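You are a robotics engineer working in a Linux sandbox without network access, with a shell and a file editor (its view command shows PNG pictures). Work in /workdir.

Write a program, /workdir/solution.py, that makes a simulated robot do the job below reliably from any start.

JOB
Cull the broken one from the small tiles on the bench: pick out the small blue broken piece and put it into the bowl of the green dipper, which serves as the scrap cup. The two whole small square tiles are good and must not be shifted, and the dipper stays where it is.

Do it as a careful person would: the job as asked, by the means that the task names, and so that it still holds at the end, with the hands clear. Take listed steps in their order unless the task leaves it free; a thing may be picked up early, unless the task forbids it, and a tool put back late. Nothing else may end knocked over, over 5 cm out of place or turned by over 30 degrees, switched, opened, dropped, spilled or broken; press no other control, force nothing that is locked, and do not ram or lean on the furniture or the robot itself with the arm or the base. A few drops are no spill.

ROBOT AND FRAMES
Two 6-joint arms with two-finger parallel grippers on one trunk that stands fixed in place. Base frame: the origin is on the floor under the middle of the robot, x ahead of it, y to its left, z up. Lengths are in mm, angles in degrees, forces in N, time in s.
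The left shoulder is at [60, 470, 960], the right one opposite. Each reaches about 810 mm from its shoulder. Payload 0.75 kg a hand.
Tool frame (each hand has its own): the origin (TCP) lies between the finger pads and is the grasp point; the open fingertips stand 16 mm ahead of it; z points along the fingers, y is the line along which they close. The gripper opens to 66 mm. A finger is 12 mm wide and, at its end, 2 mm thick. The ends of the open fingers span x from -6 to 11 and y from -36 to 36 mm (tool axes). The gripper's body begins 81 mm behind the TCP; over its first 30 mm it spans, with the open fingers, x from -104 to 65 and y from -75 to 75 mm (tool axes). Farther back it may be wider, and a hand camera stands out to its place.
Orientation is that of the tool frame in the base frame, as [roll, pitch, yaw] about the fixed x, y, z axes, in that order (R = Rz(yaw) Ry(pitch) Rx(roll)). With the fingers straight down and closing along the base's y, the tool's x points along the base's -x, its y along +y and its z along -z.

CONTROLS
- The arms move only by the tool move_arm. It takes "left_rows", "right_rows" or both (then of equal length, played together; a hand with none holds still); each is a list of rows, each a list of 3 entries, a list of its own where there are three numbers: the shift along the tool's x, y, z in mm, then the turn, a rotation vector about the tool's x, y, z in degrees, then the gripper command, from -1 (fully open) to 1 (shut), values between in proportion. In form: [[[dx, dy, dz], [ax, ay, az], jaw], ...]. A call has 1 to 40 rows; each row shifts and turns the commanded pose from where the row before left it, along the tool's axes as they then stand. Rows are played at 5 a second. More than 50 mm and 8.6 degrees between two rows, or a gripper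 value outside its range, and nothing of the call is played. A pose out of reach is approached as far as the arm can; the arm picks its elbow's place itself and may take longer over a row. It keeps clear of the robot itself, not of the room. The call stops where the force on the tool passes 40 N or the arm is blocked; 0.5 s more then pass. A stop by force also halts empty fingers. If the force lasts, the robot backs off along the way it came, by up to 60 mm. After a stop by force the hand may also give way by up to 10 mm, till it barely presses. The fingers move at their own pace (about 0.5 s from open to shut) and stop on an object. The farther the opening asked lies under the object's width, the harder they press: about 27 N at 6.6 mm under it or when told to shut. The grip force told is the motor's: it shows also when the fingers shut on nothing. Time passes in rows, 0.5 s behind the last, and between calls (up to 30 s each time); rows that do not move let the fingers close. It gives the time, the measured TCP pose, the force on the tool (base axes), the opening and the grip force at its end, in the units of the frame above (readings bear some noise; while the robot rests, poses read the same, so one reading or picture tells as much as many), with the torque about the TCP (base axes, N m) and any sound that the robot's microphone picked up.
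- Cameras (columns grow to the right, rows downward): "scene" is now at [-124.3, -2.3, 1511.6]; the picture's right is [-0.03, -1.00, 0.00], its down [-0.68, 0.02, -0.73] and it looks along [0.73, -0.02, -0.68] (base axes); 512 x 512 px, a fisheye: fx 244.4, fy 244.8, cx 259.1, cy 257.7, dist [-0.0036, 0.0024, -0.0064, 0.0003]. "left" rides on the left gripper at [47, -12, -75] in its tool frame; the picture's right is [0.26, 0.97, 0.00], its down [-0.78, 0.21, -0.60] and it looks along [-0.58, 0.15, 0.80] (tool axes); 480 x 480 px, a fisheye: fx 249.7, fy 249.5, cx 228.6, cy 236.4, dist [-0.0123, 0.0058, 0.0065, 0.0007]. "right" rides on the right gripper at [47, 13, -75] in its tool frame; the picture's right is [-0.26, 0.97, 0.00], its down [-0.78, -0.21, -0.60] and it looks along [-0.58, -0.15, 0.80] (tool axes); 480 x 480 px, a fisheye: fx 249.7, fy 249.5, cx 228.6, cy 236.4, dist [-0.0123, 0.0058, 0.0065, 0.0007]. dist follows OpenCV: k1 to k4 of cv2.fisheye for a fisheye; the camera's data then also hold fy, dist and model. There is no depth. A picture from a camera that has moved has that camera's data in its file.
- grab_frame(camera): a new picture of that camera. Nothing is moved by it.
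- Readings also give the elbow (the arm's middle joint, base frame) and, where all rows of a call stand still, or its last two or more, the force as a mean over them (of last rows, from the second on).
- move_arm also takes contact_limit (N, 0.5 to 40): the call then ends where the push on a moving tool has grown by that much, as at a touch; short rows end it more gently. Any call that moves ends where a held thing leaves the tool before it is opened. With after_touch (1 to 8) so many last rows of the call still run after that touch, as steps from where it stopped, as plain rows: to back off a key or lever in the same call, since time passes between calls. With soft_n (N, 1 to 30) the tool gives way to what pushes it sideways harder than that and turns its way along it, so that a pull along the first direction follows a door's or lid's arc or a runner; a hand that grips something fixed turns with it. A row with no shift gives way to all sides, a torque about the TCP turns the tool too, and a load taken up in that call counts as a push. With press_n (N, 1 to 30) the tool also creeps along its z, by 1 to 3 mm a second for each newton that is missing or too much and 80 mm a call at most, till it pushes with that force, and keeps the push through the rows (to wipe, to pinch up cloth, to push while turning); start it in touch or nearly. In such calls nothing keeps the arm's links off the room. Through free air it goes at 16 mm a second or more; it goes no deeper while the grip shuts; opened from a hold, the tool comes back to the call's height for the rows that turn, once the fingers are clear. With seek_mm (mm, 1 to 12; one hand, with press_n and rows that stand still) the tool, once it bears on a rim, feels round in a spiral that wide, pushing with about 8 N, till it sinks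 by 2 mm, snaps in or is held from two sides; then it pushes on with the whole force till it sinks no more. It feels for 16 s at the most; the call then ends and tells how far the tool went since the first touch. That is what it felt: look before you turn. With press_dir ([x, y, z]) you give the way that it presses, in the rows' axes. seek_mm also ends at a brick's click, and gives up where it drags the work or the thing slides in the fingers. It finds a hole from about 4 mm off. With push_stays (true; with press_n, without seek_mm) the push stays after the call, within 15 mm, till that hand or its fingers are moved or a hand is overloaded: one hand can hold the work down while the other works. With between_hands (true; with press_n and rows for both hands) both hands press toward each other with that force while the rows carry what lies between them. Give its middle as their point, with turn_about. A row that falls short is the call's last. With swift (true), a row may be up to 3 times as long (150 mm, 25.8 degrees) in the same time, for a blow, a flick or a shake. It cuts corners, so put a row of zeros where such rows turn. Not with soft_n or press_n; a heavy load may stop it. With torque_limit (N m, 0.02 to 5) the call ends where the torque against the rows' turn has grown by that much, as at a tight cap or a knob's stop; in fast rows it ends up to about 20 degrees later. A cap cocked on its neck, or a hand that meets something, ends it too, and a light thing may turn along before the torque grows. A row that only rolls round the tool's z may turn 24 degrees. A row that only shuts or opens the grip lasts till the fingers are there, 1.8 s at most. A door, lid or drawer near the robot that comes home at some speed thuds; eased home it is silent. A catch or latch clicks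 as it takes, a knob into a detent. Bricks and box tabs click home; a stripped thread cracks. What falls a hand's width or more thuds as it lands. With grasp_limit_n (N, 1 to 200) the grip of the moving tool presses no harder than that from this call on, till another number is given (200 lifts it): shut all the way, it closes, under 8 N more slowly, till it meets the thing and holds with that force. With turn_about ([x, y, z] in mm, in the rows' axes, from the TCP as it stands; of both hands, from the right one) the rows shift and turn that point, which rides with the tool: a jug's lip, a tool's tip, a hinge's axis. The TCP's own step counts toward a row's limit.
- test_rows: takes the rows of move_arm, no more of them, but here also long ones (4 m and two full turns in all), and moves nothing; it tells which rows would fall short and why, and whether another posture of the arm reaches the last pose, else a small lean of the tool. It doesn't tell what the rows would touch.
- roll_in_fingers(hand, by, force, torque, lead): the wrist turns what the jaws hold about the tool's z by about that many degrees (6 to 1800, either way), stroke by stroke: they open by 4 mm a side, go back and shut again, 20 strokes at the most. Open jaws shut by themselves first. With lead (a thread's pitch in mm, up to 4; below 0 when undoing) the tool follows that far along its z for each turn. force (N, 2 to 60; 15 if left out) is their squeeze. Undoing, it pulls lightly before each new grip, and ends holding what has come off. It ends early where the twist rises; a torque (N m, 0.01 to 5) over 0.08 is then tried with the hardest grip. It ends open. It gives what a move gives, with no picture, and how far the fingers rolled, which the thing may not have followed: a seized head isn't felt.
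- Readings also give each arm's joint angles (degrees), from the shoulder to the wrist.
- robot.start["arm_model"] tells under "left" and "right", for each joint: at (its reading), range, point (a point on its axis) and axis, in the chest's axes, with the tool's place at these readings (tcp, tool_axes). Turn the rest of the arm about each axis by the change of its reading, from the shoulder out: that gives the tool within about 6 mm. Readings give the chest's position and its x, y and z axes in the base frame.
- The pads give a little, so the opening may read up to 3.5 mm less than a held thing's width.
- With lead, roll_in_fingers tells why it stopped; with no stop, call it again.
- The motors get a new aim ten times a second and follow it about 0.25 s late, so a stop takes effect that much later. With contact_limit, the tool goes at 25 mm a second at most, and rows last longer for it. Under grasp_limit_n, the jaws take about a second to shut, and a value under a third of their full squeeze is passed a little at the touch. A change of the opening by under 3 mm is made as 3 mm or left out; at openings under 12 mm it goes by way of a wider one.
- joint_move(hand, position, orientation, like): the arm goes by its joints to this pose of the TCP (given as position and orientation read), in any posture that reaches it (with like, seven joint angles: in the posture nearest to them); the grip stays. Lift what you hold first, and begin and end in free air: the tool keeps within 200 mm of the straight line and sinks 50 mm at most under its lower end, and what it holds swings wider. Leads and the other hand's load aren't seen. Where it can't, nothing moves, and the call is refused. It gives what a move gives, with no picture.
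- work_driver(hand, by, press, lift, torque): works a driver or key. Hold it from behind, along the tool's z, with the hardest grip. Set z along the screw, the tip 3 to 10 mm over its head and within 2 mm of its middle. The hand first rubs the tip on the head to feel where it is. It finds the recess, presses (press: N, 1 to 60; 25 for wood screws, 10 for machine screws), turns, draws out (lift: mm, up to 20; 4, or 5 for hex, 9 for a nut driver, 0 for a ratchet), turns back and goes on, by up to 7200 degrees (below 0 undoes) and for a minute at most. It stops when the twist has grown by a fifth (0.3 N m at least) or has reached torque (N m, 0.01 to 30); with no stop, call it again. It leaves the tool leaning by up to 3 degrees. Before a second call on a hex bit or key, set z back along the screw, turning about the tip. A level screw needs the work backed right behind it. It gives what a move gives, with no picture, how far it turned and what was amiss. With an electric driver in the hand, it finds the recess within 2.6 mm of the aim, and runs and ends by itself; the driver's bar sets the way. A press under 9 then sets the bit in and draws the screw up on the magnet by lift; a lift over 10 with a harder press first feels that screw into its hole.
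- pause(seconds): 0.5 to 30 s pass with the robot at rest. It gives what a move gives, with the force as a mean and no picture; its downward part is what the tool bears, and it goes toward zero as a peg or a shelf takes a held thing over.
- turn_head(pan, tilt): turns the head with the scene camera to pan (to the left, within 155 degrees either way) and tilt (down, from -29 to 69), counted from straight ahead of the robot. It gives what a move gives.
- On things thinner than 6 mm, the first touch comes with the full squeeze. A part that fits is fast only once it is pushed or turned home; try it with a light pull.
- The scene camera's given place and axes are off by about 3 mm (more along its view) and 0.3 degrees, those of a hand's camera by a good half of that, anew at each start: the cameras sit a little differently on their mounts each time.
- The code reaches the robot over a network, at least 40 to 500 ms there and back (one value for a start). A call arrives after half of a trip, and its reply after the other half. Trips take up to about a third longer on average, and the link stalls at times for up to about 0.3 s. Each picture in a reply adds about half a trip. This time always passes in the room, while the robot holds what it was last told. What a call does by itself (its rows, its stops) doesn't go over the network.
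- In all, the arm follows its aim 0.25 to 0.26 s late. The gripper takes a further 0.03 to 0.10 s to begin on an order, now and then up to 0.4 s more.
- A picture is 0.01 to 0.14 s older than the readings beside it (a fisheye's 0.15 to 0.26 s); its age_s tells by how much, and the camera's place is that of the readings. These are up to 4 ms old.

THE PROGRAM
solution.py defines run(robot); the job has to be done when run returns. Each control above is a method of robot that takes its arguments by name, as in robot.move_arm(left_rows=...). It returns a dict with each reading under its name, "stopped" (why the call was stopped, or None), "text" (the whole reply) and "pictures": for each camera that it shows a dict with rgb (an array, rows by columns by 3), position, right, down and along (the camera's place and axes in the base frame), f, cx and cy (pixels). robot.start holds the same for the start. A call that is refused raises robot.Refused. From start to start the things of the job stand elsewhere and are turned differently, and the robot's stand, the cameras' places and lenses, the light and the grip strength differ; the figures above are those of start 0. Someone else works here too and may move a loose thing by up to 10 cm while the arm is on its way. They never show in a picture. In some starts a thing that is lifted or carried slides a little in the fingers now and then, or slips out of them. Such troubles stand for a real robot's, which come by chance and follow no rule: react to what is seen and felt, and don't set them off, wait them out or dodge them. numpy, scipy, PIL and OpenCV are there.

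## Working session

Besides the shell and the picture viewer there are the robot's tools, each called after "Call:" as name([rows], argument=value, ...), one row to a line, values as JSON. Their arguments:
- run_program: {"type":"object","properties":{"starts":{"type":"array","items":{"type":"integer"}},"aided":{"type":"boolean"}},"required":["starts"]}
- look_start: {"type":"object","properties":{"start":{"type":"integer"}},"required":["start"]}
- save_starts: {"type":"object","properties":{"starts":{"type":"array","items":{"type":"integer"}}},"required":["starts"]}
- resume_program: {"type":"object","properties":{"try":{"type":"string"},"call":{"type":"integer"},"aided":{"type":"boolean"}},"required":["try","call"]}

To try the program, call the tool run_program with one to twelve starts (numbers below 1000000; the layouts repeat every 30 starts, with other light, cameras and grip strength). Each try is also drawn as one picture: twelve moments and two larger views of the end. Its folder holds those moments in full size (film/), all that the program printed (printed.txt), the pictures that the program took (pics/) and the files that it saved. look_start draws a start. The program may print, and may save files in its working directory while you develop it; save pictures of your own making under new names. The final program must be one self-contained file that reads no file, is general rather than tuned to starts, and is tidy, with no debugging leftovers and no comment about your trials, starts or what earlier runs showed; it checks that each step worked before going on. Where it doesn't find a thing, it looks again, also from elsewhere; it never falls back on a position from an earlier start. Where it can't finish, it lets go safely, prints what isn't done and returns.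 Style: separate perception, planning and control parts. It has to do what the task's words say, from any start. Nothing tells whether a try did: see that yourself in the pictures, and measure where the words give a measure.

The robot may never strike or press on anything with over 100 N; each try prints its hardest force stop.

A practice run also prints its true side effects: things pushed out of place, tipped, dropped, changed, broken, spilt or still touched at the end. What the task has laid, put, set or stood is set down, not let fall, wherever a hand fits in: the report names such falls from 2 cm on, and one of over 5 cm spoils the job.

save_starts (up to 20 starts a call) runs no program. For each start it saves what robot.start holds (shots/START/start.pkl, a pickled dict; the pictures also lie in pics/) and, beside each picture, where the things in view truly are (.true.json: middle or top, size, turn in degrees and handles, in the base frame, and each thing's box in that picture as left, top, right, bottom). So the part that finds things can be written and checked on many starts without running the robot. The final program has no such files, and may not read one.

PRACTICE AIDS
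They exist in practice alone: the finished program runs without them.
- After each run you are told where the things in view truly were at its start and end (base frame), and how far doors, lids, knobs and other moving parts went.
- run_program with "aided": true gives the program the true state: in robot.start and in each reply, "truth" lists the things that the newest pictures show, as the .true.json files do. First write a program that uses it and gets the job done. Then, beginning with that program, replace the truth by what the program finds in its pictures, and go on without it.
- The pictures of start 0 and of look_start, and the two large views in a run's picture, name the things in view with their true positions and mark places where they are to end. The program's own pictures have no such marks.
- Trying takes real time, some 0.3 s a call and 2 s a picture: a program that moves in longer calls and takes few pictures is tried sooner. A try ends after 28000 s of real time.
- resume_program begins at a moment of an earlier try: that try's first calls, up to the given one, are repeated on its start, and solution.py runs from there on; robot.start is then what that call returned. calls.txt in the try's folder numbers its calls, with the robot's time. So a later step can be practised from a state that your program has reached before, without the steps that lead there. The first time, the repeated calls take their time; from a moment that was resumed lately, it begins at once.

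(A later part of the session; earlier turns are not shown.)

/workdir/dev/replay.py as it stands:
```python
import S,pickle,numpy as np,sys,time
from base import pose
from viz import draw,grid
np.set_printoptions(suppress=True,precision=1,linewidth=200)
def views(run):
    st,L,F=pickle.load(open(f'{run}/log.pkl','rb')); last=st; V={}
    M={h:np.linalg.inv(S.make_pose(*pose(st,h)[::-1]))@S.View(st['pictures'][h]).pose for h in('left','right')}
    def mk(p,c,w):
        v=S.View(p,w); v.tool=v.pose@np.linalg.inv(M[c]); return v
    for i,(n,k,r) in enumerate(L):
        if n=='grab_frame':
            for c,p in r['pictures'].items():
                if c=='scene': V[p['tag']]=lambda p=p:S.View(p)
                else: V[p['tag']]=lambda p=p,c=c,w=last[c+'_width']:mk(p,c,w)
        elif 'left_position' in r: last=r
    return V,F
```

```bash
cd /workdir/dev; cat p3_ctrl.py
```

```text
# ----------------------------------------------------------------------------------
# Control
# ----------------------------------------------------------------------------------

ATTEMPTS = 12
TRIES_WITH_A_GRIP = 3
LEEWAYS = (0, 0, 0.7, 1.4, 2)  # how much more a hand may be off at each try to line it up
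SHOULDER_PLAY = np.radians(1.6)  # a rising aim is at least this far ahead before the shoulder follows
CONTACT_TORQUE = 5.6  # N m at the shoulder; its friction alone stays below that


class Setback(Exception):
    """A step did not work; the job is taken up again from how things stand."""


def require(condition, complaint):
    if not condition:
        raise Setback(complaint)


def sure(sighting, quality=0.5):
    return sighting is not None and sighting.quality >= quality


class Arm:
    """One arm: remembers what it was told, reads where it got to."""

    def __init__(self, robot, name, surroundings):
        self.robot, self.name = robot, name
        self.kinematics = Kinematics(robot.start["arm_model"][name], robot.start["chest position"], surroundings)
        self._read(robot.start)
        self.mount = np.linalg.inv(self.pose) @ View(robot.start["pictures"][name]).pose
        self.aim = self.pose.copy()
        self.jaw = -1.0
        self.grip = None
        self.held = None  # the piece's pose in the tool frame
        self.tries = 0  # to deliver the piece with this grip
        self.way_in = None  # while the hand is in among things: the direction it came in by
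        self.opening_in = FULL_OPENING  # and the opening that there is room for
        self.wound_up = False  # a joint has run into its end stop

    def _read(self, reply):
        angles = reply[self.name + "_orientation"]
        self.pose = make_pose(Rotation.from_euler("xyz", angles, degrees=True).as_matrix(),
                              reply[self.name + "_position"])
        self.opening = reply[self.name + "_width"]
        load = reply[self.name + "_force"], reply[self.name + "_moment"]
        self.bears = self.kinematics.shoulder_torque(self.pose, *load) > CONTACT_TORQUE

    def _play(self, rows):
        for first in range(0, len(rows), 40):
            try:
                reply = self.robot.move_arm(**{self.name + "_rows": rows[first:first + 40]})
                self._read(reply)
                trouble = reply["stopped"]
            except self.robot.Refused as refusal:
                trouble = refusal
            if trouble:
                self.aim = self.pose.copy()
                raise Setback(f"the {self.name} arm was stopped: {trouble}")
        # Rows that the arm could not follow are lost.
        if "out of reach" in reply["text"] or distance(self.aim, self.pose) > 40:
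            self.aim = self.pose.copy()
        if "at its end" in reply["text"] and not self.wound_up:
            self.wound_up = True
            raise Setback(f"a joint of the {self.name} arm is at its end")

    def _still(self, count):
        return [[[0, 0, 0], [0, 0, 0], self.jaw]] * count

    def move(self, *goals, pace=30.0):
        """Go through these poses in straight lines, at most pace mm a row, and come to rest."""
        rows = []
        for pose in self.kinematics.path(self.aim, goals, pace):
            step = np.linalg.inv(self.aim) @ pose
            turned = Rotation.from_matrix(step[:3, :3]).as_rotvec(degrees=True)
            rows.append([step[:3, 3].tolist(), turned.tolist(), self.jaw])
            self.aim = pose
        self._play(rows + self._still(1))

    def travel(self, goal, *onward):
        """Go to a pose over whatever is in the way, gently if the piece is held."""
        route = plan_route(self.kinematics, self.aim, goal, self.held)
        require(route is not None, f"the {self.name} arm has no clear way")
        self.move(*route, *onward, pace=35 if self.held is None else 20)

    def step(self, shift, rotation=(0, 0, 0), pace=10.0):
        """Move by so much. The shoulder's play is taken up first, or the hand would swerve."""
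        at, aimed, wanted = map(self.kinematics.elevation, (self.pose, self.aim, nudged(self.aim, shift, rotation)))
        swing = 0
        if abs(wanted - aimed) > SHOULDER_PLAY / 10:
            swing = max(at + SHOULDER_PLAY - aimed, 0) if wanted > aimed else min(at - aimed, 0)
        ready = self.kinematics.swung(self.aim, swing)
        self.move(ready, nudged(ready, shift, rotation), pace=pace)

    def creep(self, goal, tolerance=1.5, tries=4):
        """Go to a nearby pose slowly, allowing for the way the soft joints trail their aim."""
        for _ in range(tries):
            if distance(self.pose, goal) < tolerance:
                break
            self.step((goal - self.pose)[:3, 3], turn_between(self.pose, goal))
            require(not self.bears, f"the {self.name} hand has come up against something")

    def advance(self, goal):
        """Go on in till level with a pose or in touch, in ever shorter steps, the last ones straight."""
        for _ in range(10):
            rest = (goal - self.pose)[:3, 3]
            if rest @ self.way_in < 1.2 or self.bears:
                break
            self.step(0.6 * rest if rest @ self.way_in > 4 else 2 * self.way_in)

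    def set_opening(self, opening):
        self.jaw = float(np.clip(1 - 2 * opening / FULL_OPENING, -1, 1))
        self._play(self._still(3))

    def take(self, grip, piece):
        """Shut the fingers on the piece, which stands at this pose."""
        held = np.linalg.inv(self.pose) @ piece
        self.set_opening(0)
        require(-5 < self.opening - grip.width < 3, f"the {self.name} hand did not get a proper grip")
        self.grip, self.held, self.tries = grip, grip.seated(held), 0

    def holds(self):
        return self.grip is not None and self.opening > self.grip.width / 2

    def require_hold(self):
        require(self.holds(), f"the piece slipped out of the {self.name} hand")

    def let_go(self):
        self.grip = self.held = None
        self.set_opening(self.opening_in)

    def look(self):
        view = View(self.robot.grab_frame(camera=self.name)["pictures"][self.name], self.opening, self.held)
        self.pose = view.tool = view.pose @ np.linalg.inv(self.mount)
        return view

    def check_hold(self):
        """Make sure that the piece is still held, and see how far it has slid."""
        self.require_hold()
        view = self.look()
        seen = track_held_piece(view)
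        if sure(seen, 0.68):
            self.held = view.held = np.linalg.inv(view.tool) @ seen.pose
        return view

    def back_out(self):
        if self.way_in is not None:
            self.step(-65 * self.way_in, pace=15)
            self.way_in, self.opening_in = None, FULL_OPENING

    def park(self):
        parking = self.kinematics.parking_pose()
        if distance(self.pose, parking) > 30:
            self.travel(parking)

    def unwind(self):
        """Get back to the arm's usual posture, well above everything."""
        self.move(raised_to(self.aim, 1160), pace=20)
        parking = self.kinematics.parking_pose()
        angles = Rotation.from_matrix(parking[:3, :3]).as_euler("xyz", degrees=True)
        try:
            self._read(self.robot.joint_move(
                hand=self.name, position=parking[:3, 3].tolist(), orientation=angles.tolist(),
                like=list(self.robot.start[self.name + "_joint angles"])))
        except self.robot.Refused as refusal:
            raise Setback(f"the {self.name} arm could not be unwound: {refusal}") from None
        self.aim, self.wound_up = self.pose.copy(), False

    def withdraw(self):
        """Get clear of everything and out of the head's sight; a held piece stays over the bench."""
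        if not self.holds() and (self.grip is not None or self.opening < self.opening_in - 3):
            self.let_go()
        self.back_out()
        if self.wound_up:
            self.unwind()
        if self.holds():
            self.move(raised_to(self.aim, TRAVEL_Z + 50), pace=20)
        else:
            self.park()


class Approach:
    """An open hand on its way to a grip on the piece, which it follows with its camera."""

    def __init__(self, arm, grip, piece, track):
        self.arm, self.grip, self.piece, self.track = arm, grip, piece, track
        arm.set_opening(grip.opening)

    def goal(self, gap):
        tool = self.piece @ self.grip.pose
        # Turning the wrist shifts the reading errors, so small turns are left out.
        if degrees_between(tool, self.arm.pose) < (5 if self.grip.by_faces else 2.5):
            tool[:3, :3] = self.arm.pose[:3, :3]
        return backed_off(tool, gap)

    def is_within(self, gap, tolerance):
        """Look again, and tell whether the tool is as near as this to its goal, along its own axes."""
        seen = self.track(self.arm.look(), self.piece)
        require(sure(seen) and distance(seen.pose, self.piece) < 30, "the piece is no longer where it was")
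        self.piece = seen.pose
        miss = transform(np.linalg.inv(self.goal(gap)), self.arm.pose[:3, 3])
        log('      gap', gap, 'miss', miss.round(1))  # DEV
        return (np.abs(miss) < tolerance).all()

    def line_up(self, *gaps):
        """Stop at each of these gaps from the grip, and correct till the fingers are in line."""
        for gap in gaps:
            for leeway in LEEWAYS:
                self.arm.way_in, self.arm.opening_in = self.goal(gap)[:3, 2], self.grip.opening
                self.arm.creep(self.goal(gap))
                if self.is_within(gap, np.add((3.5, 3, 3.5), (gap / 12, gap / 12, gap / 4)) + leeway):
                    break
            else:
                raise Setback(f"the {self.arm.name} hand could not be lined up with the piece")

    def come_down(self):
        """Near what the piece rests on the fingers only go straight in; a miss is put right from higher up."""
        for leeway in LEEWAYS[1:]:
            self.line_up(25, 12)
            self.arm.advance(self.goal(0))
            if self.is_within(0, np.add((6, 6, 3), leeway)) and not self.arm.bears:
                return
            self.arm.step(-25 * self.arm.way_in)
        raise Setback(f"the {self.arm.name} hand did not come down beside the piece")

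    def take(self):
        self.arm.take(self.grip, self.piece)


class Job:
    """The steps of the job, each of which checks its own result."""

    def __init__(self, robot):
        self.robot = robot
        self.surroundings = Surroundings()
        self.arms = [Arm(robot, name, self.surroundings) for name in ("right", "left")]
        self.bowl = None
        self.lifted = False  # the piece has been off the tiles
        self.failed_picks = []  # the tool poses with which the piece could not be lifted
        self.takings = {}  # for each arm, the face grips with which it reaches into the bowl

    def other(self, arm):
        return self.arms[arm is self.arms[0]]

    def holder(self):
        return next((arm for arm in self.arms if arm.holds()), None)

    def movable_arms(self):
        """The arms that may move about: while one holds the piece over the bench, only that one."""
        return self.arms if self.holder() is None else [self.holder()]

    def withdraw(self):
        for arm in sorted(self.arms, key=Arm.holds):
            arm.withdraw()

    def overviews(self):
        """Pictures of the bench: from the head first, then from the hands."""
        for pan, tilt in ((0, 45), (-25, 55), (25, 35)):
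            self.robot.turn_head(pan=pan, tilt=tilt)
            yield View(self.robot.grab_frame(camera="scene")["pictures"]["scene"])
        for arm in self.movable_arms():
            self.other(arm).park()
            for viewpoint in plan_overviews(arm.kinematics):
                arm.travel(viewpoint)
                yield arm.look()

    def search(self, spot, name):
        """The first place that is spotted in the overviews."""
        place = next((place for place in map(spot, self.overviews()) if place is not None), None)
        require(place is not None, f"the {name} is not seen")
        return place

    def survey_bowl(self):
        """Measure the bowl from two sides with a hand's camera; tells whether the piece is in it."""
        upright = make_pose(position=self.search(spot_bowl, "dipper"))
        known = self.bowl if self.bowl is not None and distance(self.bowl, upright) < 30 else upright
        self.surroundings.place_dipper(known)
        _, viewpoints, arm = cheapest((*plan_bowl_views(arm.kinematics, known), arm)
                                      for arm in self.movable_arms())
        self.other(arm).park()
        views = []
        for viewpoint in viewpoints:
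            arm.travel(viewpoint)
            views.append(arm.look())
        seen = find_bowl(views, upright, 25, 22)
        require(sure(seen), "the bowl's mouth cannot be made out")
        self.bowl = seen.pose
        self.surroundings.place_dipper(self.bowl)
        return self.lifted and self.holder() is None and any(piece_in_bowl(view, self.bowl) for view in views)

    def spots_piece_elsewhere(self):
        """Whether the head, with the hands out of its sight, spots the piece away from the bowl."""
        self.withdraw()
        place = spot_piece(next(self.overviews()), 0.1)
        return place is not None and np.linalg.norm((place - self.bowl[:3, 3])[:2]) > 2 * MOUTH_RADIUS

    def track_bowl(self, view, quality):
        """Follow the bowl's place as this hand sees it; its tilt stays as surveyed."""
        seen = find_bowl([view], self.bowl, 12, 2.5)
        require(sure(seen, quality) and distance(seen.pose, self.bowl) < 40, "the bowl is no longer where it was")
        self.bowl = make_pose(self.bowl[:3, :3], seen.pose[:3, 3])

    def view_piece(self, arm, place):
        """The pose of the piece that was spotted at a place, from near by."""
        self.other(arm).park()
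        for look in range(3):
            arm.travel(plan_viewpoint(arm.kinematics, place, look + len(self.failed_picks))[1])
            view = arm.look()
            seen = find_resting_piece(view, place, self.surroundings.tiles)
            if sure(seen, 0.7 - 0.05 * look) and np.linalg.norm((seen.pose[:3, 3] - place)[:2]) < 45:
                return seen.pose
            place = spot_piece(view)
            require(place is not None, "the piece is no longer where it was spotted")
        raise Setback("the piece could not be made out from near by")

    def picking(self, arm, piece):
        """The cost of this arm's lifting the piece, with what follows from it, the grip and the arm."""
        cost, grip = plan_pick(arm.kinematics, piece, self.failed_picks)
        lowering_arm = arm if grip.by_faces else self.other(arm)
        return cost + (0 if self.takings[lowering_arm] else DETOUR_COST), grip, arm

    def pick(self):
        """Find the piece and lift it with the arm that suits best."""
        self.withdraw()
        place = self.search(spot_piece, "piece")
        viewer = min(self.arms, key=lambda arm: plan_viewpoint(arm.kinematics, place)[0])
        piece = self.view_piece(viewer, place)
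        _, grip, arm = cheapest(self.picking(arm, piece) for arm in self.arms)
        if arm is not viewer:
            piece = self.view_piece(arm, piece[:3, 3])
            _, grip, _ = self.picking(arm, piece)
        tool = piece @ grip.pose
        self.failed_picks.append(tool)  # until it has worked
        require(arm.kinematics.posture(tool)[0] > 0, "the piece is out of reach")
        require(min(arm.kinematics.room(tool)) > -2 * BODY_ROOM, "there is no room for the hand at the piece")
        require(not lies_in_bowl(piece, self.bowl), "the piece seems to be in the bowl already")
        if degrees_between(tool, arm.pose) > 45:
            arm.travel(backed_off(tool, 80))
        approach = Approach(arm, grip, piece, track_resting_piece)
        approach.line_up(45)
        approach.come_down()
        approach.take()
        arm.way_in, self.lifted = -UP, True
        arm.step((-8, 0, 55), pace=20)
        arm.way_in = None
        arm.require_hold()
        self.failed_picks.clear()

    def lay_down(self, arm):
        """Leave the held piece on a clear spot of the bench."""
        picker = next((each for each in self.arms if self.takings.get(self.other(each))), arm)
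        tool = plan_laying_down(arm.kinematics, picker.kinematics, arm.held, arm.grip)
        arm.travel(nudged(tool, UP * 40))
        arm.way_in, arm.opening_in = tool[:3, 2], arm.grip.opening
        arm.advance(tool)
        arm.let_go()
        arm.withdraw()

    def hand_over(self, giver):
        taker = self.other(giver)
        giving, grip = plan_handover(giver.kinematics, taker.kinematics, giver.held, self.takings[taker])
        giver.travel(nudged(giving, UP * 15))
        giver.creep(giving, tolerance=6)
        giver.check_hold()
        piece = giver.pose @ giver.held
        above = piece[:3, 2] * np.sign(piece[2, 2])
        viewpoint = nudged(backed_off(piece @ grip.pose, 85), above * 40)
        taker.travel(backed_off(viewpoint, 60), viewpoint)
        taker.way_in = viewpoint[:3, 2]
        seen = track_piece(taker.look(), piece, 15, 5)
        require(sure(seen), "the taking hand does not see the piece")
        approach = Approach(taker, grip, seen.pose, lambda view, piece: track_piece(view, piece, 5, 3))
        approach.line_up(60, 30, 0)
        approach.take()
        taker.way_in, giver.way_in, giver.opening_in = None, giver.pose[:3, 2], FULL_OPENING
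        giver.let_go()
        giver.withdraw()

    def lowering(self, arm, *earlier):
        plan = plan_lowering(arm.kinematics, self.bowl, arm.held, arm.grip.width, *earlier)
        require(plan is not None, "there is no way into the bowl")
        log('      plan', round(plan.depth, 1), round(plan.parameters[3], 1), np.round(arm.kinematics.posture(plan.tool)), np.round(arm.kinematics.room(plan.tool)))  # DEV
        return plan

    def set_in_bowl(self, arm, plan):
        arm.travel(plan.short_of(95))
        self.track_bowl(arm.check_hold(), 0.25)
        plan = self.lowering(arm, plan)
        arm.way_in, arm.opening_in = plan.way, arm.grip.width + RELEASE_PLAY
        arm.move(plan.short_of(85), pace=20)
        for gap in (70, 45, 20):
            for leeway in LEEWAYS:
                arm.creep(plan.short_of(gap), tries=3)
                self.track_bowl(arm.check_hold(), 0.3)
                plan = self.lowering(arm, plan, arm.pose[:3, :3])
                miss = arm.pose[:3, 3] - plan.short_of(gap)[:3, 3]
                log('      gap', gap, 'miss', (miss @ arm.pose[:3, :3]).round(1))  # DEV
                if np.linalg.norm(np.cross(miss, plan.way)) < 3.5 + leeway:
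                    break
            else:
                raise Setback("the piece could not be lined up with the bowl")
        arm.advance(plan.tool)
        find_bowl([arm.look()], self.bowl, 12, 2.5)  # DEV
        arm.let_go()
        arm.back_out()
        arm.set_opening(FULL_OPENING)
        view = arm.look()
        self.track_bowl(view, 0.3)
        require(piece_in_bowl(view, self.bowl), "the piece is not seen in the bowl")

    def deliver(self):
        """Get the held piece into the bowl, or else lay it down for a better grip."""
        arm = self.holder()
        arm.check_hold()
        arm.tries += 1
        if arm.tries <= TRIES_WITH_A_GRIP:
            if not arm.grip.by_faces and self.takings[self.other(arm)] and leaves_room_for_taker(arm.held):
                self.hand_over(arm)
                arm = self.other(arm)
            plan = arm.grip.by_faces and plan_lowering(arm.kinematics, self.bowl, arm.held, arm.grip.width)
            if plan and plan.depth > 0 and plan.room > 3:
                self.set_in_bowl(arm, plan)
                return
        self.lay_down(arm)
        raise Setback("the piece had to be laid down, to be taken another way")

    def attempt(self):
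        """Do what is left of the job."""
        self.withdraw()
        if self.surroundings.tiles is None:
            self.surroundings.place_tiles(self.search(spot_tiles, "stack of tiles"))
        if self.survey_bowl() and not self.spots_piece_elsewhere():
            return
        self.takings = dict(zip(self.arms, plan_takings([arm.kinematics for arm in self.arms], self.bowl)))
        require(any(self.takings.values()), "neither arm reaches into the bowl")
        if self.holder() is None:
            self.pick()
        self.deliver()
        require(not self.spots_piece_elsewhere(), "the piece is seen outside the bowl")

    def clear_hands(self):
        """Leave the piece on the bench if it is still held, and park both arms."""
        self.withdraw()
        if self.holder() is not None:
            self.lay_down(self.holder())


def succeeds(step, tries):
    for _ in range(tries):
        try:
            step()
            return True
        except Setback as setback:
            print(f"Setback: {setback}.")
    return False


def run(robot):
    job = Job(robot)
    done = succeeds(job.attempt, ATTEMPTS)
    if not succeeds(job.clear_hands, 3):
        print("Not done: the hands could not be brought clear.")
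    print("The broken piece lies in the dipper's bowl." if done
          else "Not done: the broken piece is not in the dipper's bowl.")
```

```bash
cd /workdir/dev; cat p1_perc.py
```

```text
# ----------------------------------------------------------------------------------
# Perception
# ----------------------------------------------------------------------------------

MAP_STEP = 2.0


def bench_grid(z):
    """Points at one height all over the part of the bench that is worked on."""
    x, y = np.meshgrid(np.arange(340, 690, MAP_STEP), np.arange(-460, 280, MAP_STEP), indexing="ij")
    return np.stack([x, y, np.full_like(x, z)], -1)


class View:
    """One fisheye picture, colour balanced, with the pose of its camera."""

    def __init__(self, picture, opening=FULL_OPENING, held=None):
        # Of a hand's camera: the tool's pose, its opening, and the piece's pose in it.
        self.tool, self.opening, self.held = None, opening, held
        self.pose = make_pose(axes_from(picture["along"], picture["right"]), picture["position"])
        self.origin = self.pose[:3, 3]
        self.focal = np.array([picture["f"], picture.get("fy", picture["f"])])
        self.centre = np.array([picture["cx"], picture["cy"]])
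        self.lens = np.r_[np.asarray(picture.get("dist", np.zeros(4)))[::-1], 1.0]
        self.rgb = np.asarray(picture["rgb"], np.float32)
        self.rgb = self._balanced(self.rgb)

    def _balanced(self, rgb):
        """Take out the colour cast: the commonest tint of the grey bench, or else of the whole picture."""
        smooth = cv2.blur(rgb, (3, 3))
        bench = bench_grid(BENCH_Z)[::4, ::4].reshape(-1, 3)
        columns, rows = self.project(bench[~self.hides(bench)]).astype(int).T
        for pixels in (smooth[rows, columns], smooth[::5, ::5].reshape(-1, 3)):
            high, low = pixels.max(1), pixels.min(1)
            grey = pixels[(high - low < 0.3 * high) & (high > 95) & (high < 245)]
            if len(grey) > 200:
                break
        else:
            return rgb
        tints = grey / grey.mean(1, keepdims=True)
        apart = np.linalg.norm(tints[::len(tints) // 200 + 1, None] - tints, axis=2)
        commonest = (np.exp(-(apart / 0.015) ** 2) @ grey.mean(1) ** 4).argmax()
        cast = np.median(tints[apart[commonest] < 0.02], axis=0)
        clipped = np.clip((rgb.min(2, keepdims=True) - 215) / 35, 0, 1)
        return (rgb / cast * (1 - clipped) + rgb * clipped).astype(np.float32)

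    def project(self, points):
        q = (np.asarray(points, float) - self.origin) @ self.pose[:3, :3]
        radius = np.hypot(q[..., 0], q[..., 1]) + 1e-9
        theta = np.arctan2(radius, q[..., 2])
        bent = theta * np.polyval(self.lens, theta ** 2)
        return q[..., :2] * (bent / radius)[..., None] * self.focal + self.centre

    def ray(self, pixels):
        m = (np.asarray(pixels, float) - self.centre) / self.focal
        bent = np.linalg.norm(m, axis=-1, keepdims=True) + 1e-9
        theta = bent
        for _ in range(6):
            theta = bent / np.polyval(self.lens, theta ** 2)
        return np.concatenate([m * np.sin(theta) / bent, np.cos(theta)], -1) @ self.pose[:3, :3].T

    def from_above(self, z):
        """The bench's grid at this height, and the colour seen at each of its points."""
        grid = bench_grid(z)
        pixels = self.project(grid).astype(np.float32)
        return grid, cv2.remap(self.rgb, pixels[..., 0], pixels[..., 1], cv2.INTER_LINEAR)

    def hides(self, points):
        """Which points lie outside the picture or behind the fingers of the camera's hand."""
        pixels = self.project(points)
        size = np.array(self.rgb.shape[1::-1])
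        hidden = ((pixels < 3) | (pixels > size - 4)).any(1)
        hidden |= np.linalg.norm(pixels - self.centre, axis=1) > 1.08 * self.focal[0]
        if self.tool is not None:
            sight = np.linspace(self.origin, points, 40)[10:-1]
            x, y, z = np.moveaxis(transform(np.linalg.inv(self.tool), sight), -1, 0)
            half_width, thickness = finger_section(FINGER_TIP - z)
            out = np.abs(y) - self.opening / 2
            hidden |= ((z < FINGER_TIP + 2) & (np.abs(x - PAD_X) < half_width + 3)
                       & (out > -1) & (out < thickness + 3)).any(0)
        return hidden


class CloseUp:
    """A distortion-free crop of a view around a point, at a fixed scale there."""

    SCALE = 2.0  # pixels per mm

    def __init__(self, view, target, reach):
        self.origin = view.origin
        self.axes = axes_from(target - view.origin, view.pose[:3, 0])
        self.focal = self.SCALE * np.linalg.norm(target - view.origin)
        self.middle = int(reach * self.SCALE)
        steps = np.arange(2 * self.middle + 1)
        source = view.project(self.origin + self.ray(np.stack(np.meshgrid(steps, steps), -1)))
        source = source.astype(np.float32)
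        rgb = cv2.remap(view.rgb, source[..., 0], source[..., 1], cv2.INTER_LINEAR)
        self.rgb = cv2.GaussianBlur(rgb, (0, 0), 0.8)

    def project(self, points):
        q = (points - self.origin) @ self.axes
        return q[..., :2] / np.maximum(q[..., 2:], 1.0) * self.focal + self.middle

    def ray(self, pixels):
        m = (np.asarray(pixels, float) - self.middle) / self.focal
        return unit(np.concatenate([m, np.ones_like(m[..., :1])], -1)) @ self.axes.T

    def point(self, pixels):
        """The points seen at these pixels, taken to be as far off as the target."""
        return self.origin + self.ray(pixels) * self.focal / self.SCALE

    def sample(self, pixels):
        pixels = pixels.astype(np.float32)
        return cv2.remap(self.rgb, pixels[..., 0], pixels[..., 1], cv2.INTER_LINEAR)


def blueness(rgb, brightness=0):
    """How blue each pixel is for its own brightness, or for the given one if it is darker."""
    red, green, blue = np.moveaxis(rgb, -1, 0)
    return (blue - red - 2 * np.maximum(green - blue, 0)) / (np.maximum(blue, brightness) + 60)


def greenness(rgb):
    red, green, blue = np.moveaxis(rgb, -1, 0)
    return (green - np.maximum(red, blue)) / (green + 25)


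def orangeness(rgb):
    red, green, blue = np.moveaxis(rgb, -1, 0)
    return (np.minimum(red, 1.3 * green) - blue - 2 * np.maximum(green - red, 0)) / (red + 60)


def blurred(image, mm):
    return cv2.GaussianBlur(image, (0, 0), mm / MAP_STEP)


def blobs(mask, gap):
    """The pixels (column, row) of each patch of the mask; gaps this wide are bridged."""
    joined = cv2.dilate(mask.astype(np.uint8), np.ones((gap, gap), np.uint8))
    count, labels = cv2.connectedComponents(joined)
    found = [np.argwhere(mask & (labels == i))[:, ::-1] for i in range(1, count)]
    return sorted(found, key=len, reverse=True)


def peak(grid, score, least):
    """The point of the grid with the highest score, if that is high enough."""
    log('      peak %.3f' % score.max())  # DEV
    return grid[np.unravel_index(score.argmax(), score.shape)] if score.max() > least else None


def spot_tiles(view):
    """The middle of the stacked tiles: four orange corners, with no orange between or around them."""
    grid, rgb = view.from_above(TILES_Z)
    orange = np.maximum(blurred(orangeness(rgb), 4), 0)

    def around(radius, directions):
        return [np.roll(orange, np.round(radius * d / MAP_STEP).astype(int), (0, 1)) for d in directions[:, :2]]

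    scores = []
    for first in range(0, 18, 3):
        corners, sides = CIRCLE[first::18], CIRCLE[(first + 9) % 18::18]
        outside = np.median(around(0.7 * TILE_WIDTH, sides) + around(0.9 * TILE_WIDTH, corners), 0)
        scores.append(np.min(around(0.5 * TILE_WIDTH, corners), 0) - orange - outside)
    return peak(grid, blurred(np.max(scores, 0), 3), 0.08)


def spot_piece(view, least=0.06):
    """Roughly where the piece lies: the spot of its size that is bluest against its surroundings."""
    grid, rgb = view.from_above(TILES_Z + PIECE_THICKNESS / 2)
    blue = np.maximum(blueness(rgb), 0)
    return peak(grid, blurred(blue, 8) - 1.5 * blurred(blue, 40), least)


def spot_bowl(view):
    """Roughly where the bowl's mouth is: the middle of the deepest green."""
    grid, rgb = view.from_above(MOUTH_Z)
    green = blurred(greenness(rgb), 5)
    log('      green %.3f' % green.max())  # DEV
    cells = blobs(green > max(0.65 * green.max(), 0.15), 5)
    if not cells or len(cells[0]) * MAP_STEP ** 2 < 600:
        return None
    return grid[cells[0][:, 1], cells[0][:, 0]].mean(0)


def resting_poses(origin, ray, tiles):
    """The ways the piece can rest on a line of sight: on a face or a side, on the tiles or beside them."""
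    poses = []
    for floor, (down, height) in itertools.product((TILES_Z, BENCH_Z), zip(PIECE_NORMALS, PIECE_FACE_DISTANCES)):
        place = origin + ray * (floor + height - origin[2]) / ray[2]
        beyond_tiles = np.abs(place - tiles)[:2].max() - TILE_WIDTH / 2
        if beyond_tiles < 15 if floor == TILES_Z else beyond_tiles > -15:
            poses += [make_pose(turn(UP * yaw) @ axes_from(-down, AHEAD + LEFT).T, place)
                      for yaw in np.arange(8) * np.pi / 4]
    return poses


@dataclass
class Doubt:
    """How far a guessed pose may be off: shifts and turns along these axes."""
    shift: tuple
    degrees: tuple
    axes: np.ndarray

    def apply(self, pose, x):
        return nudged(pose, self.axes @ (x[:3] * self.shift),
                      self.axes @ np.radians(x[3:] * self.degrees))


@dataclass
class Sighting:
    """A fitted pose, the share of its outline that was seen, and a score to compare fits by."""
    pose: np.ndarray
    quality: float
    score: float = 0.0


class PieceFitter:
    """Fits the piece's prism to a close-up: first to its blue, then to its edges."""

    DIRECTIONS = np.array([(np.cos(a), np.sin(a)) for a in np.arange(32) * np.pi / 16])
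    STEP = 0.5  # pixels between samples across an edge

    def __init__(self, view, place):
        self.view = view
        self.crop = CloseUp(view, place, 75)
        self.threshold, self.brightness = 0.08, 0
        self.blue = self._blue_patch()
        if self.blue is not None:
            # The dark fingers mirror the blue; against the piece's brightness that counts for little.
            colours = self.crop.rgb[self.blue[:, 1], self.blue[:, 0]]
            self.brightness = np.median(colours[:, 2])
            self.threshold = max(0.08, 0.35 * np.percentile(blueness(colours), 90))
            self.blue = self._blue_patch()
        if self.blue is not None:
            self.extent = np.percentile(self.blue @ self.DIRECTIONS.T, 99.5, axis=0)

    def _blue_patch(self):
        patches = blobs(blueness(self.crop.rgb, self.brightness) > self.threshold, 9)
        return max((pixels for pixels in patches if len(pixels) > 100), key=self._prominence, default=None)

    def _prominence(self, pixels):
        off = np.linalg.norm(pixels.mean(0) - self.crop.middle) / CloseUp.SCALE
        return len(pixels) / (1 + (off / 35) ** 2)

    def fit(self, guesses, doubt):
        """The best fit that starts from one of the guessed poses, or None."""
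        if self.blue is None or not guesses:
            return None
        rough = sorted((self._fit_blue(guess, doubt) for guess in guesses), key=lambda fit: fit[0])
        starts = [(guess, x) for _, guess, x in rough[:32]]
        if len(guesses) == 1:
            starts.append((guesses[0], np.zeros(6)))
        _, _, guess, x = max((self._fit_edges(guess, doubt, x) for guess, x in starts), key=lambda fit: fit[0])
        # A side face is easily missed or taken for a wider one: try the neighbouring fits too.
        nearer = 14 * unit(self.view.origin - guess[:3, 3]) @ doubt.axes / doubt.shift
        steps = np.vstack([np.r_[nearer, 0, 0, 0], 1.2 * np.eye(6)[3:]])
        score, quality, _, x = max((self._fit_edges(guess, doubt, x + step) for step in (0, *steps, *-steps)),
                                   key=lambda fit: fit[0])
        return Sighting(doubt.apply(guess, x), quality, score)

    def _spare(self, pose):
        """By how many pixels the prism reaches beyond the blue, in each direction."""
        corners = self.crop.project(transform(pose, PIECE_CORNERS))
        return (corners @ self.DIRECTIONS.T).max(0) - self.extent

    def _fit_blue(self, guess, doubt):
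        def residuals(x):
            spare = self._spare(doubt.apply(guess, x))
            return np.r_[np.where(spare < 0, spare / 2, 0.6 * np.log1p(np.abs(spare) / 4)), x]

        result = least_squares(residuals, np.zeros(6), method="lm", max_nfev=70)
        return result.cost, guess, result.x

    def _visible_edges(self, pose):
        """Points on the edges in sight, their directions, and how much each one counts."""
        eye = transform(np.linalg.inv(pose), self.crop.origin)
        facing = (PIECE_NORMALS @ eye - PIECE_FACE_DISTANCES) / np.linalg.norm(eye)
        corners = self.crop.project(transform(pose, PIECE_CORNERS))
        samples = []
        for a, b, *faces in PIECE_EDGES:
            low, high = np.sort(facing[faces])
            # The far edge of a face that is seen at a graze cannot be told from the near one.
            if high < 0.1:
                continue
            count = int(np.linalg.norm(corners[a] - corners[b]) / 6)
            side = PIECE_CORNERS[b] - PIECE_CORNERS[a]
            samples += [(*(PIECE_CORNERS[a] + side * (i + 0.5) / count), *unit(side), low < 0.1)
                        for i in range(count)]
        samples = np.reshape(samples, (-1, 7))
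        shown = ~self.view.hides(transform(pose, samples[:, :3]))
        return samples[shown, :3], samples[shown, 3:6], samples[shown, 6] > 0

    def _edge_strength(self, pose, points, along, outline, reach):
        """How well each offset across the edges looks like an edge of the piece."""
        pixels = self.crop.project(transform(pose, points))
        tangent = unit(self.crop.project(transform(pose, points + along)) - pixels)
        normal = tangent[:, ::-1] * (1, -1)
        normal *= np.sign(((pixels - self.crop.project(pose[:3, 3])) * normal).sum(1, keepdims=True))
        offsets = np.arange(-reach - 5, reach + 5.1, self.STEP)
        line = pixels[:, None] + normal[:, None] * offsets[:, None]
        colour = np.mean([self.crop.sample(line + tangent[:, None] * s) for s in (-4, -2, 0, 2, 4)], 0)
        tone = np.log(colour + 30)
        change = tone[:, 13:-7] - tone[:, 7:-13] - 0.22 * (tone[:, 20:] - tone[:, :-20])
        shade = change.mean(2, keepdims=True)
        strength = np.sqrt(shade[..., 0] ** 2 + 2 * ((change - shade) ** 2).sum(2))
        peak = strength >= cv2.dilate(strength, np.ones((1, 9), np.uint8))
        # The piece is blue or grey, never warm or green, and nothing beside it is blue.
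        blue = blueness(colour, self.brightness)
        own = np.clip(1 + (blue + 0.08) / 0.15, 0.05, 1)
        foreign = np.clip(1 - (blue - self.threshold) / 0.1, 0.2, 1)
        likely = np.minimum(own[:, :-20], own[:, 3:-17]) * np.where(outline[:, None], foreign[:, 20:], own[:, 20:])
        return pixels, normal, offsets[10:-10], peak * likely * strength / (strength + 0.04)

    def _fit_edges(self, guess, doubt, x):
        """Score, share of the outline matched, guess and parameters of the nearest fit."""
        for reach in (10, 7, 5, 3, 3):
            pose = doubt.apply(guess, x)
            points, along, outline = self._visible_edges(pose)
            if len(points) < 8:
                return -np.inf, 0.0, guess, x
            pixels, normal, offsets, strength = self._edge_strength(pose, points, along, outline, reach)
            best = (strength * np.exp(-(offsets / reach) ** 2)).argmax(1)
            weight = strength[np.arange(len(best)), best]
            edge = pixels + normal * offsets[best, None]

            def misses(x):
                seen = self.crop.project(transform(doubt.apply(guess, x), points))
                return ((seen - edge) * normal).sum(1)

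            def residuals(x):
                miss = misses(x)
                robust = np.sign(miss) * np.sqrt(np.log1p((miss * 3 / reach) ** 2))
                overflow = np.minimum(self._spare(doubt.apply(guess, x)) + 3, 0)
                return np.r_[1.5 * weight * robust, overflow / 2, x]

            x = least_squares(residuals, x, method="lm", max_nfev=28).x
        match = weight * np.exp(-(misses(x) / 1.5) ** 2)
        overflow = np.maximum(-self._spare(doubt.apply(guess, x)) - 3, 0).mean()
        score = (match - np.where(outline, 0.3, 0.2)).sum() - 10 * overflow - 0.5 * x @ x
        quality = (match[outline] > 0.3).sum() / max(outline.sum(), 15) - 0.2 * overflow
        return score, quality, guess, x


def likelier(usual, unusual):
    """The usual sighting, unless it is poor and the one that the function gives is clearly better."""
    if usual is None or usual.quality > 0.8:
        return usual
    other = unusual()
    return other if other.score > usual.score + 7 else usual


def find_resting_piece(view, place, tiles):
    """The pose of the piece that rests near a place, any way up; it may lean on something."""
    fitter = PieceFitter(view, place)
    if fitter.blue is None:
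        return None
    guesses = resting_poses(view.origin, fitter.crop.ray(fitter.blue.mean(0)), tiles)
    return likelier(fitter.fit(guesses, Doubt((15, 15, 4), (3, 3, 20), np.eye(3))),
                    lambda: fitter.fit(guesses, Doubt((15, 15, 5), (18, 18, 20), np.eye(3))))


def track_piece(view, guess, shift, degrees):
    """The pose of the piece, known to within about so many mm and degrees."""
    doubt = Doubt(np.ones(3) * shift, np.ones(3) * degrees, guess[:3, :3])
    return PieceFitter(view, guess[:3, 3]).fit([guess], doubt)


def track_resting_piece(view, piece):
    """The pose of the piece that rests about so."""
    doubt = Doubt((6, 6, 6), (2.5, 2.5, 4), np.eye(3))
    return PieceFitter(view, piece[:3, 3]).fit([levelled(piece)], doubt)


def track_held_piece(view):
    """The pose of the piece in the camera's own hand, where it can only slide between the pads."""
    guess, axes = view.tool @ view.held, view.tool[:3, :3]
    pad = np.array([PAD_X, 0, FINGER_TIP / 2])
    swung = [view.tool @ make_pose(turn(LEFT * angle), pad) @ nudged(view.held, -pad)
             for angle in np.radians(np.arange(-75, 76, 15))]
    fitter = PieceFitter(view, guess[:3, 3])
    seen = likelier(fitter.fit([guess], Doubt((4, 1.5, 4), (1, 5, 1), axes)),
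                    lambda: fitter.fit(swung, Doubt((10, 1.5, 10), (2, 10, 2), axes)))
    if seen is not None:
        # It cannot have slid upwards, so a fit that lies higher has taken it to be too near.
        sight, rise = unit(seen.pose[:3, 3] - view.origin), max(seen.pose[2, 3] - guess[2, 3], 0)
        seen.pose = nudged(seen.pose, sight * min(rise, 10) / max(-sight[2], 0.8))
    return seen


class Rim:
    """The bowl's rim in one view: where the green of the inside ends at the pale lip."""

    def __init__(self, view, place):
        self.view = view
        self.crop = CloseUp(view, place, 95)
        found = np.vstack([self._border(level) for level in (0.2, 0.36, 0.5)])
        found = found[np.unique(found[:, :2] // 2.5, axis=0, return_index=True)[1]]
        # The bowl's outside is never as deep a green as most of its inside.
        self.pixels, self.weights = found[:, :2], np.clip((found[:, 2] - 0.15) / 0.25, 0.2, 1)

    def _border(self, level):
        """Column, row and inner greenness of each clear step on the border of this much green."""
        green = greenness(self.crop.rgb)
        mask = np.zeros(green.shape, np.uint8)
        for patch in blobs(green > level, 3):
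            mask[patch[:, 1], patch[:, 0]] = len(patch) > 300
        contours = cv2.findContours(mask, cv2.RETR_EXTERNAL, cv2.CHAIN_APPROX_NONE)[0]
        if not contours:
            return np.zeros((0, 3))
        pixels = np.vstack(contours)[:, 0]
        slope_y, slope_x = np.gradient(cv2.GaussianBlur(mask.astype(np.float32), (0, 0), 3))
        normal = -unit(np.stack([slope_x, slope_y], -1)[pixels[:, 1], pixels[:, 0]])
        offsets = np.arange(-6, 6.1, 0.5)
        colour = self.crop.sample(pixels[:, None] + normal[:, None] * offsets[:, None])
        green = greenness(colour)
        each, at = np.arange(len(pixels)), (green[:, :-8] - green[:, 8:]).argmax(1)
        inner, outer = colour[each, at], colour[each, at + 8]
        edge = pixels + normal * offsets[at + 4, None]
        clear = (greenness(inner) - greenness(outer) > 0.04 + 0.15 * greenness(inner))
        clear &= (outer[:, 0] > inner[:, 0] + 8) & (blueness(outer) < 0.08) & ~self._covered(edge + 3 * normal)
        return np.column_stack([edge, greenness(inner)])[clear]

    def _covered(self, pixels):
        covered = self.view.hides(self.crop.point(pixels))
        if self.view.held is not None:
            covered |= self._beyond(pixels, transform(self.view.tool @ self.view.held, PIECE_CORNERS)) < 4
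        return covered

    def _beyond(self, pixels, points):
        """How far each pixel lies outside the convex picture of these points."""
        extent = (self.crop.project(points) @ CIRCLE.T[:2]).max(0)
        return (pixels @ CIRCLE.T[:2] - extent).max(1)

    def misses(self, bowl):
        return self._beyond(self.pixels, transform(bowl, RIM))

    def middle(self):
        return self.crop.point(np.average(self.pixels, 0, self.weights ** 3))

    def share_matched(self, bowl):
        matched = self.pixels[np.abs(self.misses(bowl)) < 2] - self.crop.project(bowl[:3, 3])
        return len(np.unique(np.arctan2(matched[:, 1], matched[:, 0]) // (np.pi / 12))) / 24


def find_bowl(views, guess, shift, degrees):
    """The bowl's pose, known to within about so many mm and degrees.

    One view leaves two mirrored tilts open; several views share the tilt and settle it.
    """
    rims = [Rim(view, guess[:3, 3]) for view in views]
    if min(len(rim.pixels) for rim in rims) < 25:
        return None
    doubt = Doubt(np.ones(3) * shift, (degrees, degrees, 0), guess[:3, :3])

    def poses(x):
        return [doubt.apply(guess, np.r_[place, x[:2], 0]) for place in x[2:].reshape(-1, 3)]

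    def residuals(x, tolerance):
        parts = [x]
        for rim, pose in zip(rims, poses(x)):
            miss = rim.misses(pose)
            parts.append(0.35 * rim.weights * np.sign(miss) * np.sqrt(np.log1p((miss / tolerance) ** 2)))
        return np.concatenate(parts)

    def settle(x):
        for tolerance in (8, 3, 1.5):
            result = least_squares(residuals, x, args=(tolerance,), method="lm", max_nfev=25 * len(x))
            x = result.x
        return result

    seen = np.concatenate([(rim.middle() - guess[:3, 3]) @ doubt.axes / shift for rim in rims])
    tilts = [(0, 0)] if len(views) == 1 else CIRCLE[::18, :2]
    starts = [np.zeros(2 + len(seen))] + [np.r_[tilt, seen] for tilt in tilts]
    found = poses(min(map(settle, starts), key=lambda result: result.cost).x)
    place = np.mean([pose[:3, 3] for pose in found], axis=0)
    return Sighting(make_pose(found[0][:3, :3], place), min(map(Rim.share_matched, rims, found)))


def lies_in_bowl(piece, bowl):
    return np.linalg.norm((piece[:3, 3] - transform(bowl, -BELLY_DEPTH * UP))[:2]) < MOUTH_RADIUS


def piece_in_bowl(view, bowl):
    """Whether a good part of the piece's blue is seen through the bowl's mouth."""
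    x, y = np.meshgrid(*[np.arange(-MOUTH_RADIUS, MOUTH_RADIUS)] * 2)
    mouth = transform(bowl, np.stack([x, y, 0 * x], -1)[np.hypot(x, y) < 0.9 * MOUTH_RADIUS])
    columns, rows = view.project(mouth[~view.hides(mouth)]).round().astype(int).T
    colours = cv2.blur(view.rgb, (3, 3))[rows, columns]
    # Glare on the green looks pale blue, since the green is the first to be clipped.
    blue = (blueness(colours, 80) > 0.1) & (colours[:, 1] < 238) & (colours[:, 2] > colours[:, 1])
    log('      blue', blue.sum())  # DEV
    return blue.sum() > 120
```

```bash
cd /workdir/dev; cat t8.py; echo ------; cat t61.py; echo -----; cat shim.py; echo ----; cat inject.py; nproc
```

```text
import S,pickle,numpy as np,json,glob,time,sys
np.set_printoptions(suppress=True,precision=0,linewidth=200)
st=pickle.load(open('../shots/0/start.pkl','rb'))
SUR=S.Surroundings()
K={h:S.Kinematics(st['arm_model'][h],st['chest position'],SUR) for h in('left','right')}
po=lambda h,T:np.array(K[h].posture(T)).round()
def bowl(s):
    th={t['name']:t for f in glob.glob(f'../shots/{s}/pics/*.true.json') for t in json.load(open(f))['things']}
    d=th['green dipper'];yaw=np.radians(d['yaw']);t=np.radians(d['tilt']);h=np.array([np.cos(yaw),np.sin(yaw),0]); n=h*np.sin(t)+[0,0,np.cos(t)]
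    C=np.array(d['centre'])-49.5*(h*np.cos(t)-[0,0,np.sin(t)])+33*n; B=S.make_pose(S.axes_from(n,S.AHEAD),C)
    O=np.array(th['small diamond tile']['centre']); SUR.place_tiles(O); SUR.place_dipper(B); return B,O
if __name__=='__main__':
  for s in range(30):
    B,O=bowl(s); C=B[:3,3]; n=B[:3,2]; side=S.unit(np.cross(S.UP,n)); hd=S.unit(n*(1,1,0))
    print(s,C[:2]-O[:2],'%.0f'%np.degrees(np.arctan2(n[1],n[0])),end=' '); t0=time.time()
    for h,cs in(('left',-1),('left',1)):
        H=np.linalg.inv(S.face_grip(cs).pose);l=S.plan_lowering(K[h],B,H,18)
        if l is None: print('| none',end=' '); continue
        T=l.tool; P=T@H
        print('| c%4.0f d%3.0f r%3.0f lean %2.0f roll %4.0f view %2.0f along %3.0f'%(l.cost,l.depth,l.parameters[3],np.degrees(np.arccos(-T[2,2])),po(h,T)[3],np.degrees(S.angle_between(S.transform(T,S.CAMERA)-C,n)),(P[:3,3]-C)@hd),np.array(K[h].room(T)),end=' ')
    c,ts=S.plan_bowl_views(K['left'],S.make_pose(position=C)); print('V %.0f'%c,po('left',ts[0])[3],'t%.1f'%(time.time()-t0))
------
# takings at each survey
from replay import *
import glob,re
S.log=lambda *a:None
np.set_printoptions(precision=0)
for run in sorted(sum([glob.glob('../runs/'+g) for g in sys.argv[2:]],[])):
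    st,L,F=pickle.load(open(f'{run}/log.pkl','rb'))
    SUR=S.Surroundings(); K={h:S.Kinematics(st['arm_model'][h],st['chest position'],SUR) for h in('left','right')}
    SUR.place_tiles(np.array([float(x) for x in re.search(r'spot_tiles \[(.*?)\]',open(run+'/dev.txt').read()).group(1).split()]))
    k=0
    for name,tag,g0,a,T,q in F:
        if name=='find_bowl' and q>0 and a[0]==25:
            k+=1
            if k>int(sys.argv[1]): break
            SUR.place_dipper(T); n=T[:3,2]
            o=''
            for h in K:
                for cs in(-1,1):
                    l=S.plan_lowering(K[h],T,np.linalg.inv(S.face_grip(cs).pose),18)
                    o+=' | %s '%h[0]+('none' if l is None else 'c%4.0f d%3.0f r%3.0f'%(l.cost,l.depth,l.room))
            print(run[8:],int(run.split('start')[1])%30,tag,SUR.tiles[:2],T[:3,3],'tilt %.0f to %.0f'%(np.degrees(np.arccos(n[2])),np.degrees(np.arctan2(n[1],n[0]))),o,flush=True)
-----


# ---- development shim ----
import pickle as _pk, traceback as _tb
from PIL import Image as _Im
_DEV=open('dev.txt','w')
import builtins as _b
def log(*a): _b.print(*a,file=_DEV,flush=True)
def print(*a): _b.print(f'[{_N[0]}]',*a); log('>>>',*a)
_LOG=[]; _IMS=[]; _N=[0]; _FITS=[]
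def _draw(view,place,pieces=(),mouths=(),text='',reach=75,size=300):
    c=CloseUp(view,np.array(place,float),reach); im=(255*np.clip(c.rgb/255,0,1)**.85).astype(np.uint8); k=size/im.shape[0]
    im=cv2.resize(im,(size,size),interpolation=cv2.INTER_CUBIC)
    P=lambda X:(((c.project(X)+.5)*k-.5)*16).astype(np.int32)
    for T,col in zip(pieces,[(255,0,0),(255,255,0)]):
        if T is None: continue
        q=P(transform(T,PIECE_CORNERS))
        cv2.polylines(im,[q[:4],q[4:]]+[q[[i,i+4]] for i in range(4)],True,col,1,cv2.LINE_AA,4)
    a=np.linspace(0,6.283,60)
    for T,col in zip(mouths,[(255,0,255),(255,255,0)]):
        if T is None: continue
        cv2.polylines(im,[P(transform(T,np.c_[np.cos(a),np.sin(a),0*a]*MOUTH_RADIUS)),P(transform(T,[[0,0,0],[0,0,-63]]))],True,col,1,cv2.LINE_AA,4)
    cv2.putText(im,text,(3,14),0,.45,(0,0,0),3);cv2.putText(im,text,(3,14),0,.45,(255,255,0),1)
    return im
def _wrap(name,kind):
    f=globals()[name]
    def g(view,*a):
        if name=='track_held_piece': g0=view.held; guess=view.tool@g0
        else: g0=guess=a[0]
        r=f(view,*a); a=a[1:]
        if name=='find_bowl':
            for v in view[:-1]:
                _FITS.append((name,v.tag,g0,a,r and r.pose,-1)); _IMS.append(_draw(v,guess[:3,3],mouths=[r and r.pose],text=v.tag,reach=70))
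            view=view[-1]
            if r: log('        tilt %.0f to %.0f'%(np.degrees(np.arccos(r.pose[2,2])),np.degrees(np.arctan2(r.pose[1,2],r.pose[0,2]))))
        pl=guess if guess.ndim==1 else guess[:3,3]
        T=None if r is None else r.pose; q=-1 if r is None else r.quality
        _FITS.append((name,view.tag,g0,a,T,q))
        log(f'   [{view.tag}] {name} q={q:.2f}',None if T is None else (T[:3,3].round(1),(T[:3,3]-pl).round(1)),'' if T is None or guess.ndim==1 else np.degrees(turn_between(guess,T)).round(1))
        _IMS.append(_draw(view,pl if T is None else T[:3,3],**{kind:[T]},text=f'{view.tag} {name[:10]} {q:.2f}',reach=55 if kind=='pieces' else 70))
        return r
    globals()[name]=g
_wrap('find_resting_piece','pieces');_wrap('track_resting_piece','pieces');_wrap('track_held_piece','pieces');_wrap('track_piece','pieces');_wrap('find_bowl','mouths')
_vi=View.__init__
def _vinit(s,p,*a,**k): _vi(s,p,*a,**k); s.tag=p.get('tag','?')
View.__init__=_vinit
def _tq(r,h):
    p=np.array(r[h+'_position'])-(60,470 if h=='left' else -470,960)
    return (np.cross(p,r[h+'_force'])/1000+r[h+'_moment'])@unit(np.cross(p,UP))
class _Spy:
    def __init__(s,r): s._r=r; s.start=r.start; s.Refused=r.Refused
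    def __getattr__(s,n):
        f=getattr(s._r,n)
        def g(**k):
            r=f(**k); _N[0]+=1
            for c,p in r.get('pictures',{}).items(): p['tag']=f'{_N[0]}{c[0]}'
            _LOG.append((n,k,r))
            for t in r.get('truth',[]) if n=='grab_frame' else []:
                if t['name'] in('green dipper','broken tile piece'): log('        TRUE',t['name'][:6],t['centre'],t.get('yaw'),t.get('tilt'))
            if n=='move_arm':
                for h in('left','right'):
                    if h+'_rows' in k: log(f' {_N[0]} t={r["clock"]} {h} n={len(k[h+"_rows"])}',r[h+'_position'],'F',r[h+'_force'],'w',r[h+'_width'],r[h+'_finger_force'],'T%.1f'%_tq(r,h),'q',np.round(r[h+'_joint angles']).astype(int)[[0,1,3,4,5,6]],r['stopped'] or '',[l for l in r['text'].split('\n') if 'reach' in l or 'clear' in l] or '',{a:b for a,b in r.items() if 'sound' in a or 'heard' in a} or '')
            return r
        return g
_run=run
def run(robot):
    try: _run(_Spy(robot))
    except Exception: print(_tb.format_exc()); raise
    finally:
        _pk.dump((robot.start,_LOG,_FITS),open('log.pkl','wb'))
        if _IMS:
            ims=_IMS+[np.zeros_like(_IMS[0])]*(-len(_IMS)%6)
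            _Im.fromarray(np.vstack([np.hstack(ims[i:i+6]) for i in range(0,len(ims),6)])).save('fits.png')

def _wrap2(name):
    f=globals()[name]
    def g(view,*a):
        r=f(view,*a); log(f'   [{view.tag}] {name}',None if r is None else r.round()); return r
    globals()[name]=g
_wrap2('spot_tiles');_wrap2('spot_piece');_wrap2('spot_bowl')
----

# ---- fault injection (development only) ----
_MODES='@MODES@'
_S={'mode':None,'done':False,'arm':None}
def _once(m):
    if _S['mode']==m and not _S['done']:
        _S['done']=True; print('INJECT',m); return True
def _drop(arm):
    arm._play([[[0,0,0],[0,0,0],-.9]]*3); arm._play(arm._still(3))
_play0=Arm._play
def _play(s,rows):
    if _S['arm'] is s and len(rows)>10:
        _S['arm']=None; k=int(len(rows)*_S['at'])
        if _S['mode'] in 'BD':
            rows=[[d,a,-.9 if k<=i<k+3 else j] for i,(d,a,j) in enumerate(rows)]
        else:
            s.robot.move_arm(**{s.name+'_rows':s._still(4)},grasp_limit_n=1); _play0(s,rows)
            s._read(s.robot.move_arm(**{s.name+'_rows':s._still(4)},grasp_limit_n=200)); return
    _play0(s,rows)
Arm._play=_play
_ho=Job.hand_over
def _hand_over(s,g):
    if _once('A'): _drop(g)
    if _once('B') or _once('H'): _S['arm']=g
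    _ho(s,g)
    if _once('C'): _drop(s.other(g))
    if _once('D') or _once('I'): _S['arm']=s.other(g)
    if _once('E'): s.bowl=nudged(s.bowl,_S['d']*(55+45*_S['at']))
    if _once('F'): s.bowl=nudged(s.bowl,_S['d']*(15+35*_S['at']))
Job.hand_over=_hand_over
_cd=Approach.come_down
def _come_down(s):
    if _once('G'): s.piece=nudged(s.piece,_S['d']*(10+25*_S['at']))
    _cd(s)
Approach.come_down=_come_down
_pg=possible_grips
def possible_grips(piece):
    for c,g in _pg(piece): yield c-(300 if _S['mode']=='L' and piece[2,3]>875 and g.width==50 else 0),g
_run2=run
def run(robot):
    r=np.random.default_rng(int(robot.start['pictures']['scene']['rgb'].sum()))
    a=r.uniform(1.6,4.7); _S.update(mode=_MODES[r.integers(len(_MODES))],at=r.uniform(.3,.9),d=np.array([np.cos(a),np.sin(a),0]))
    _run2(robot)
2
```

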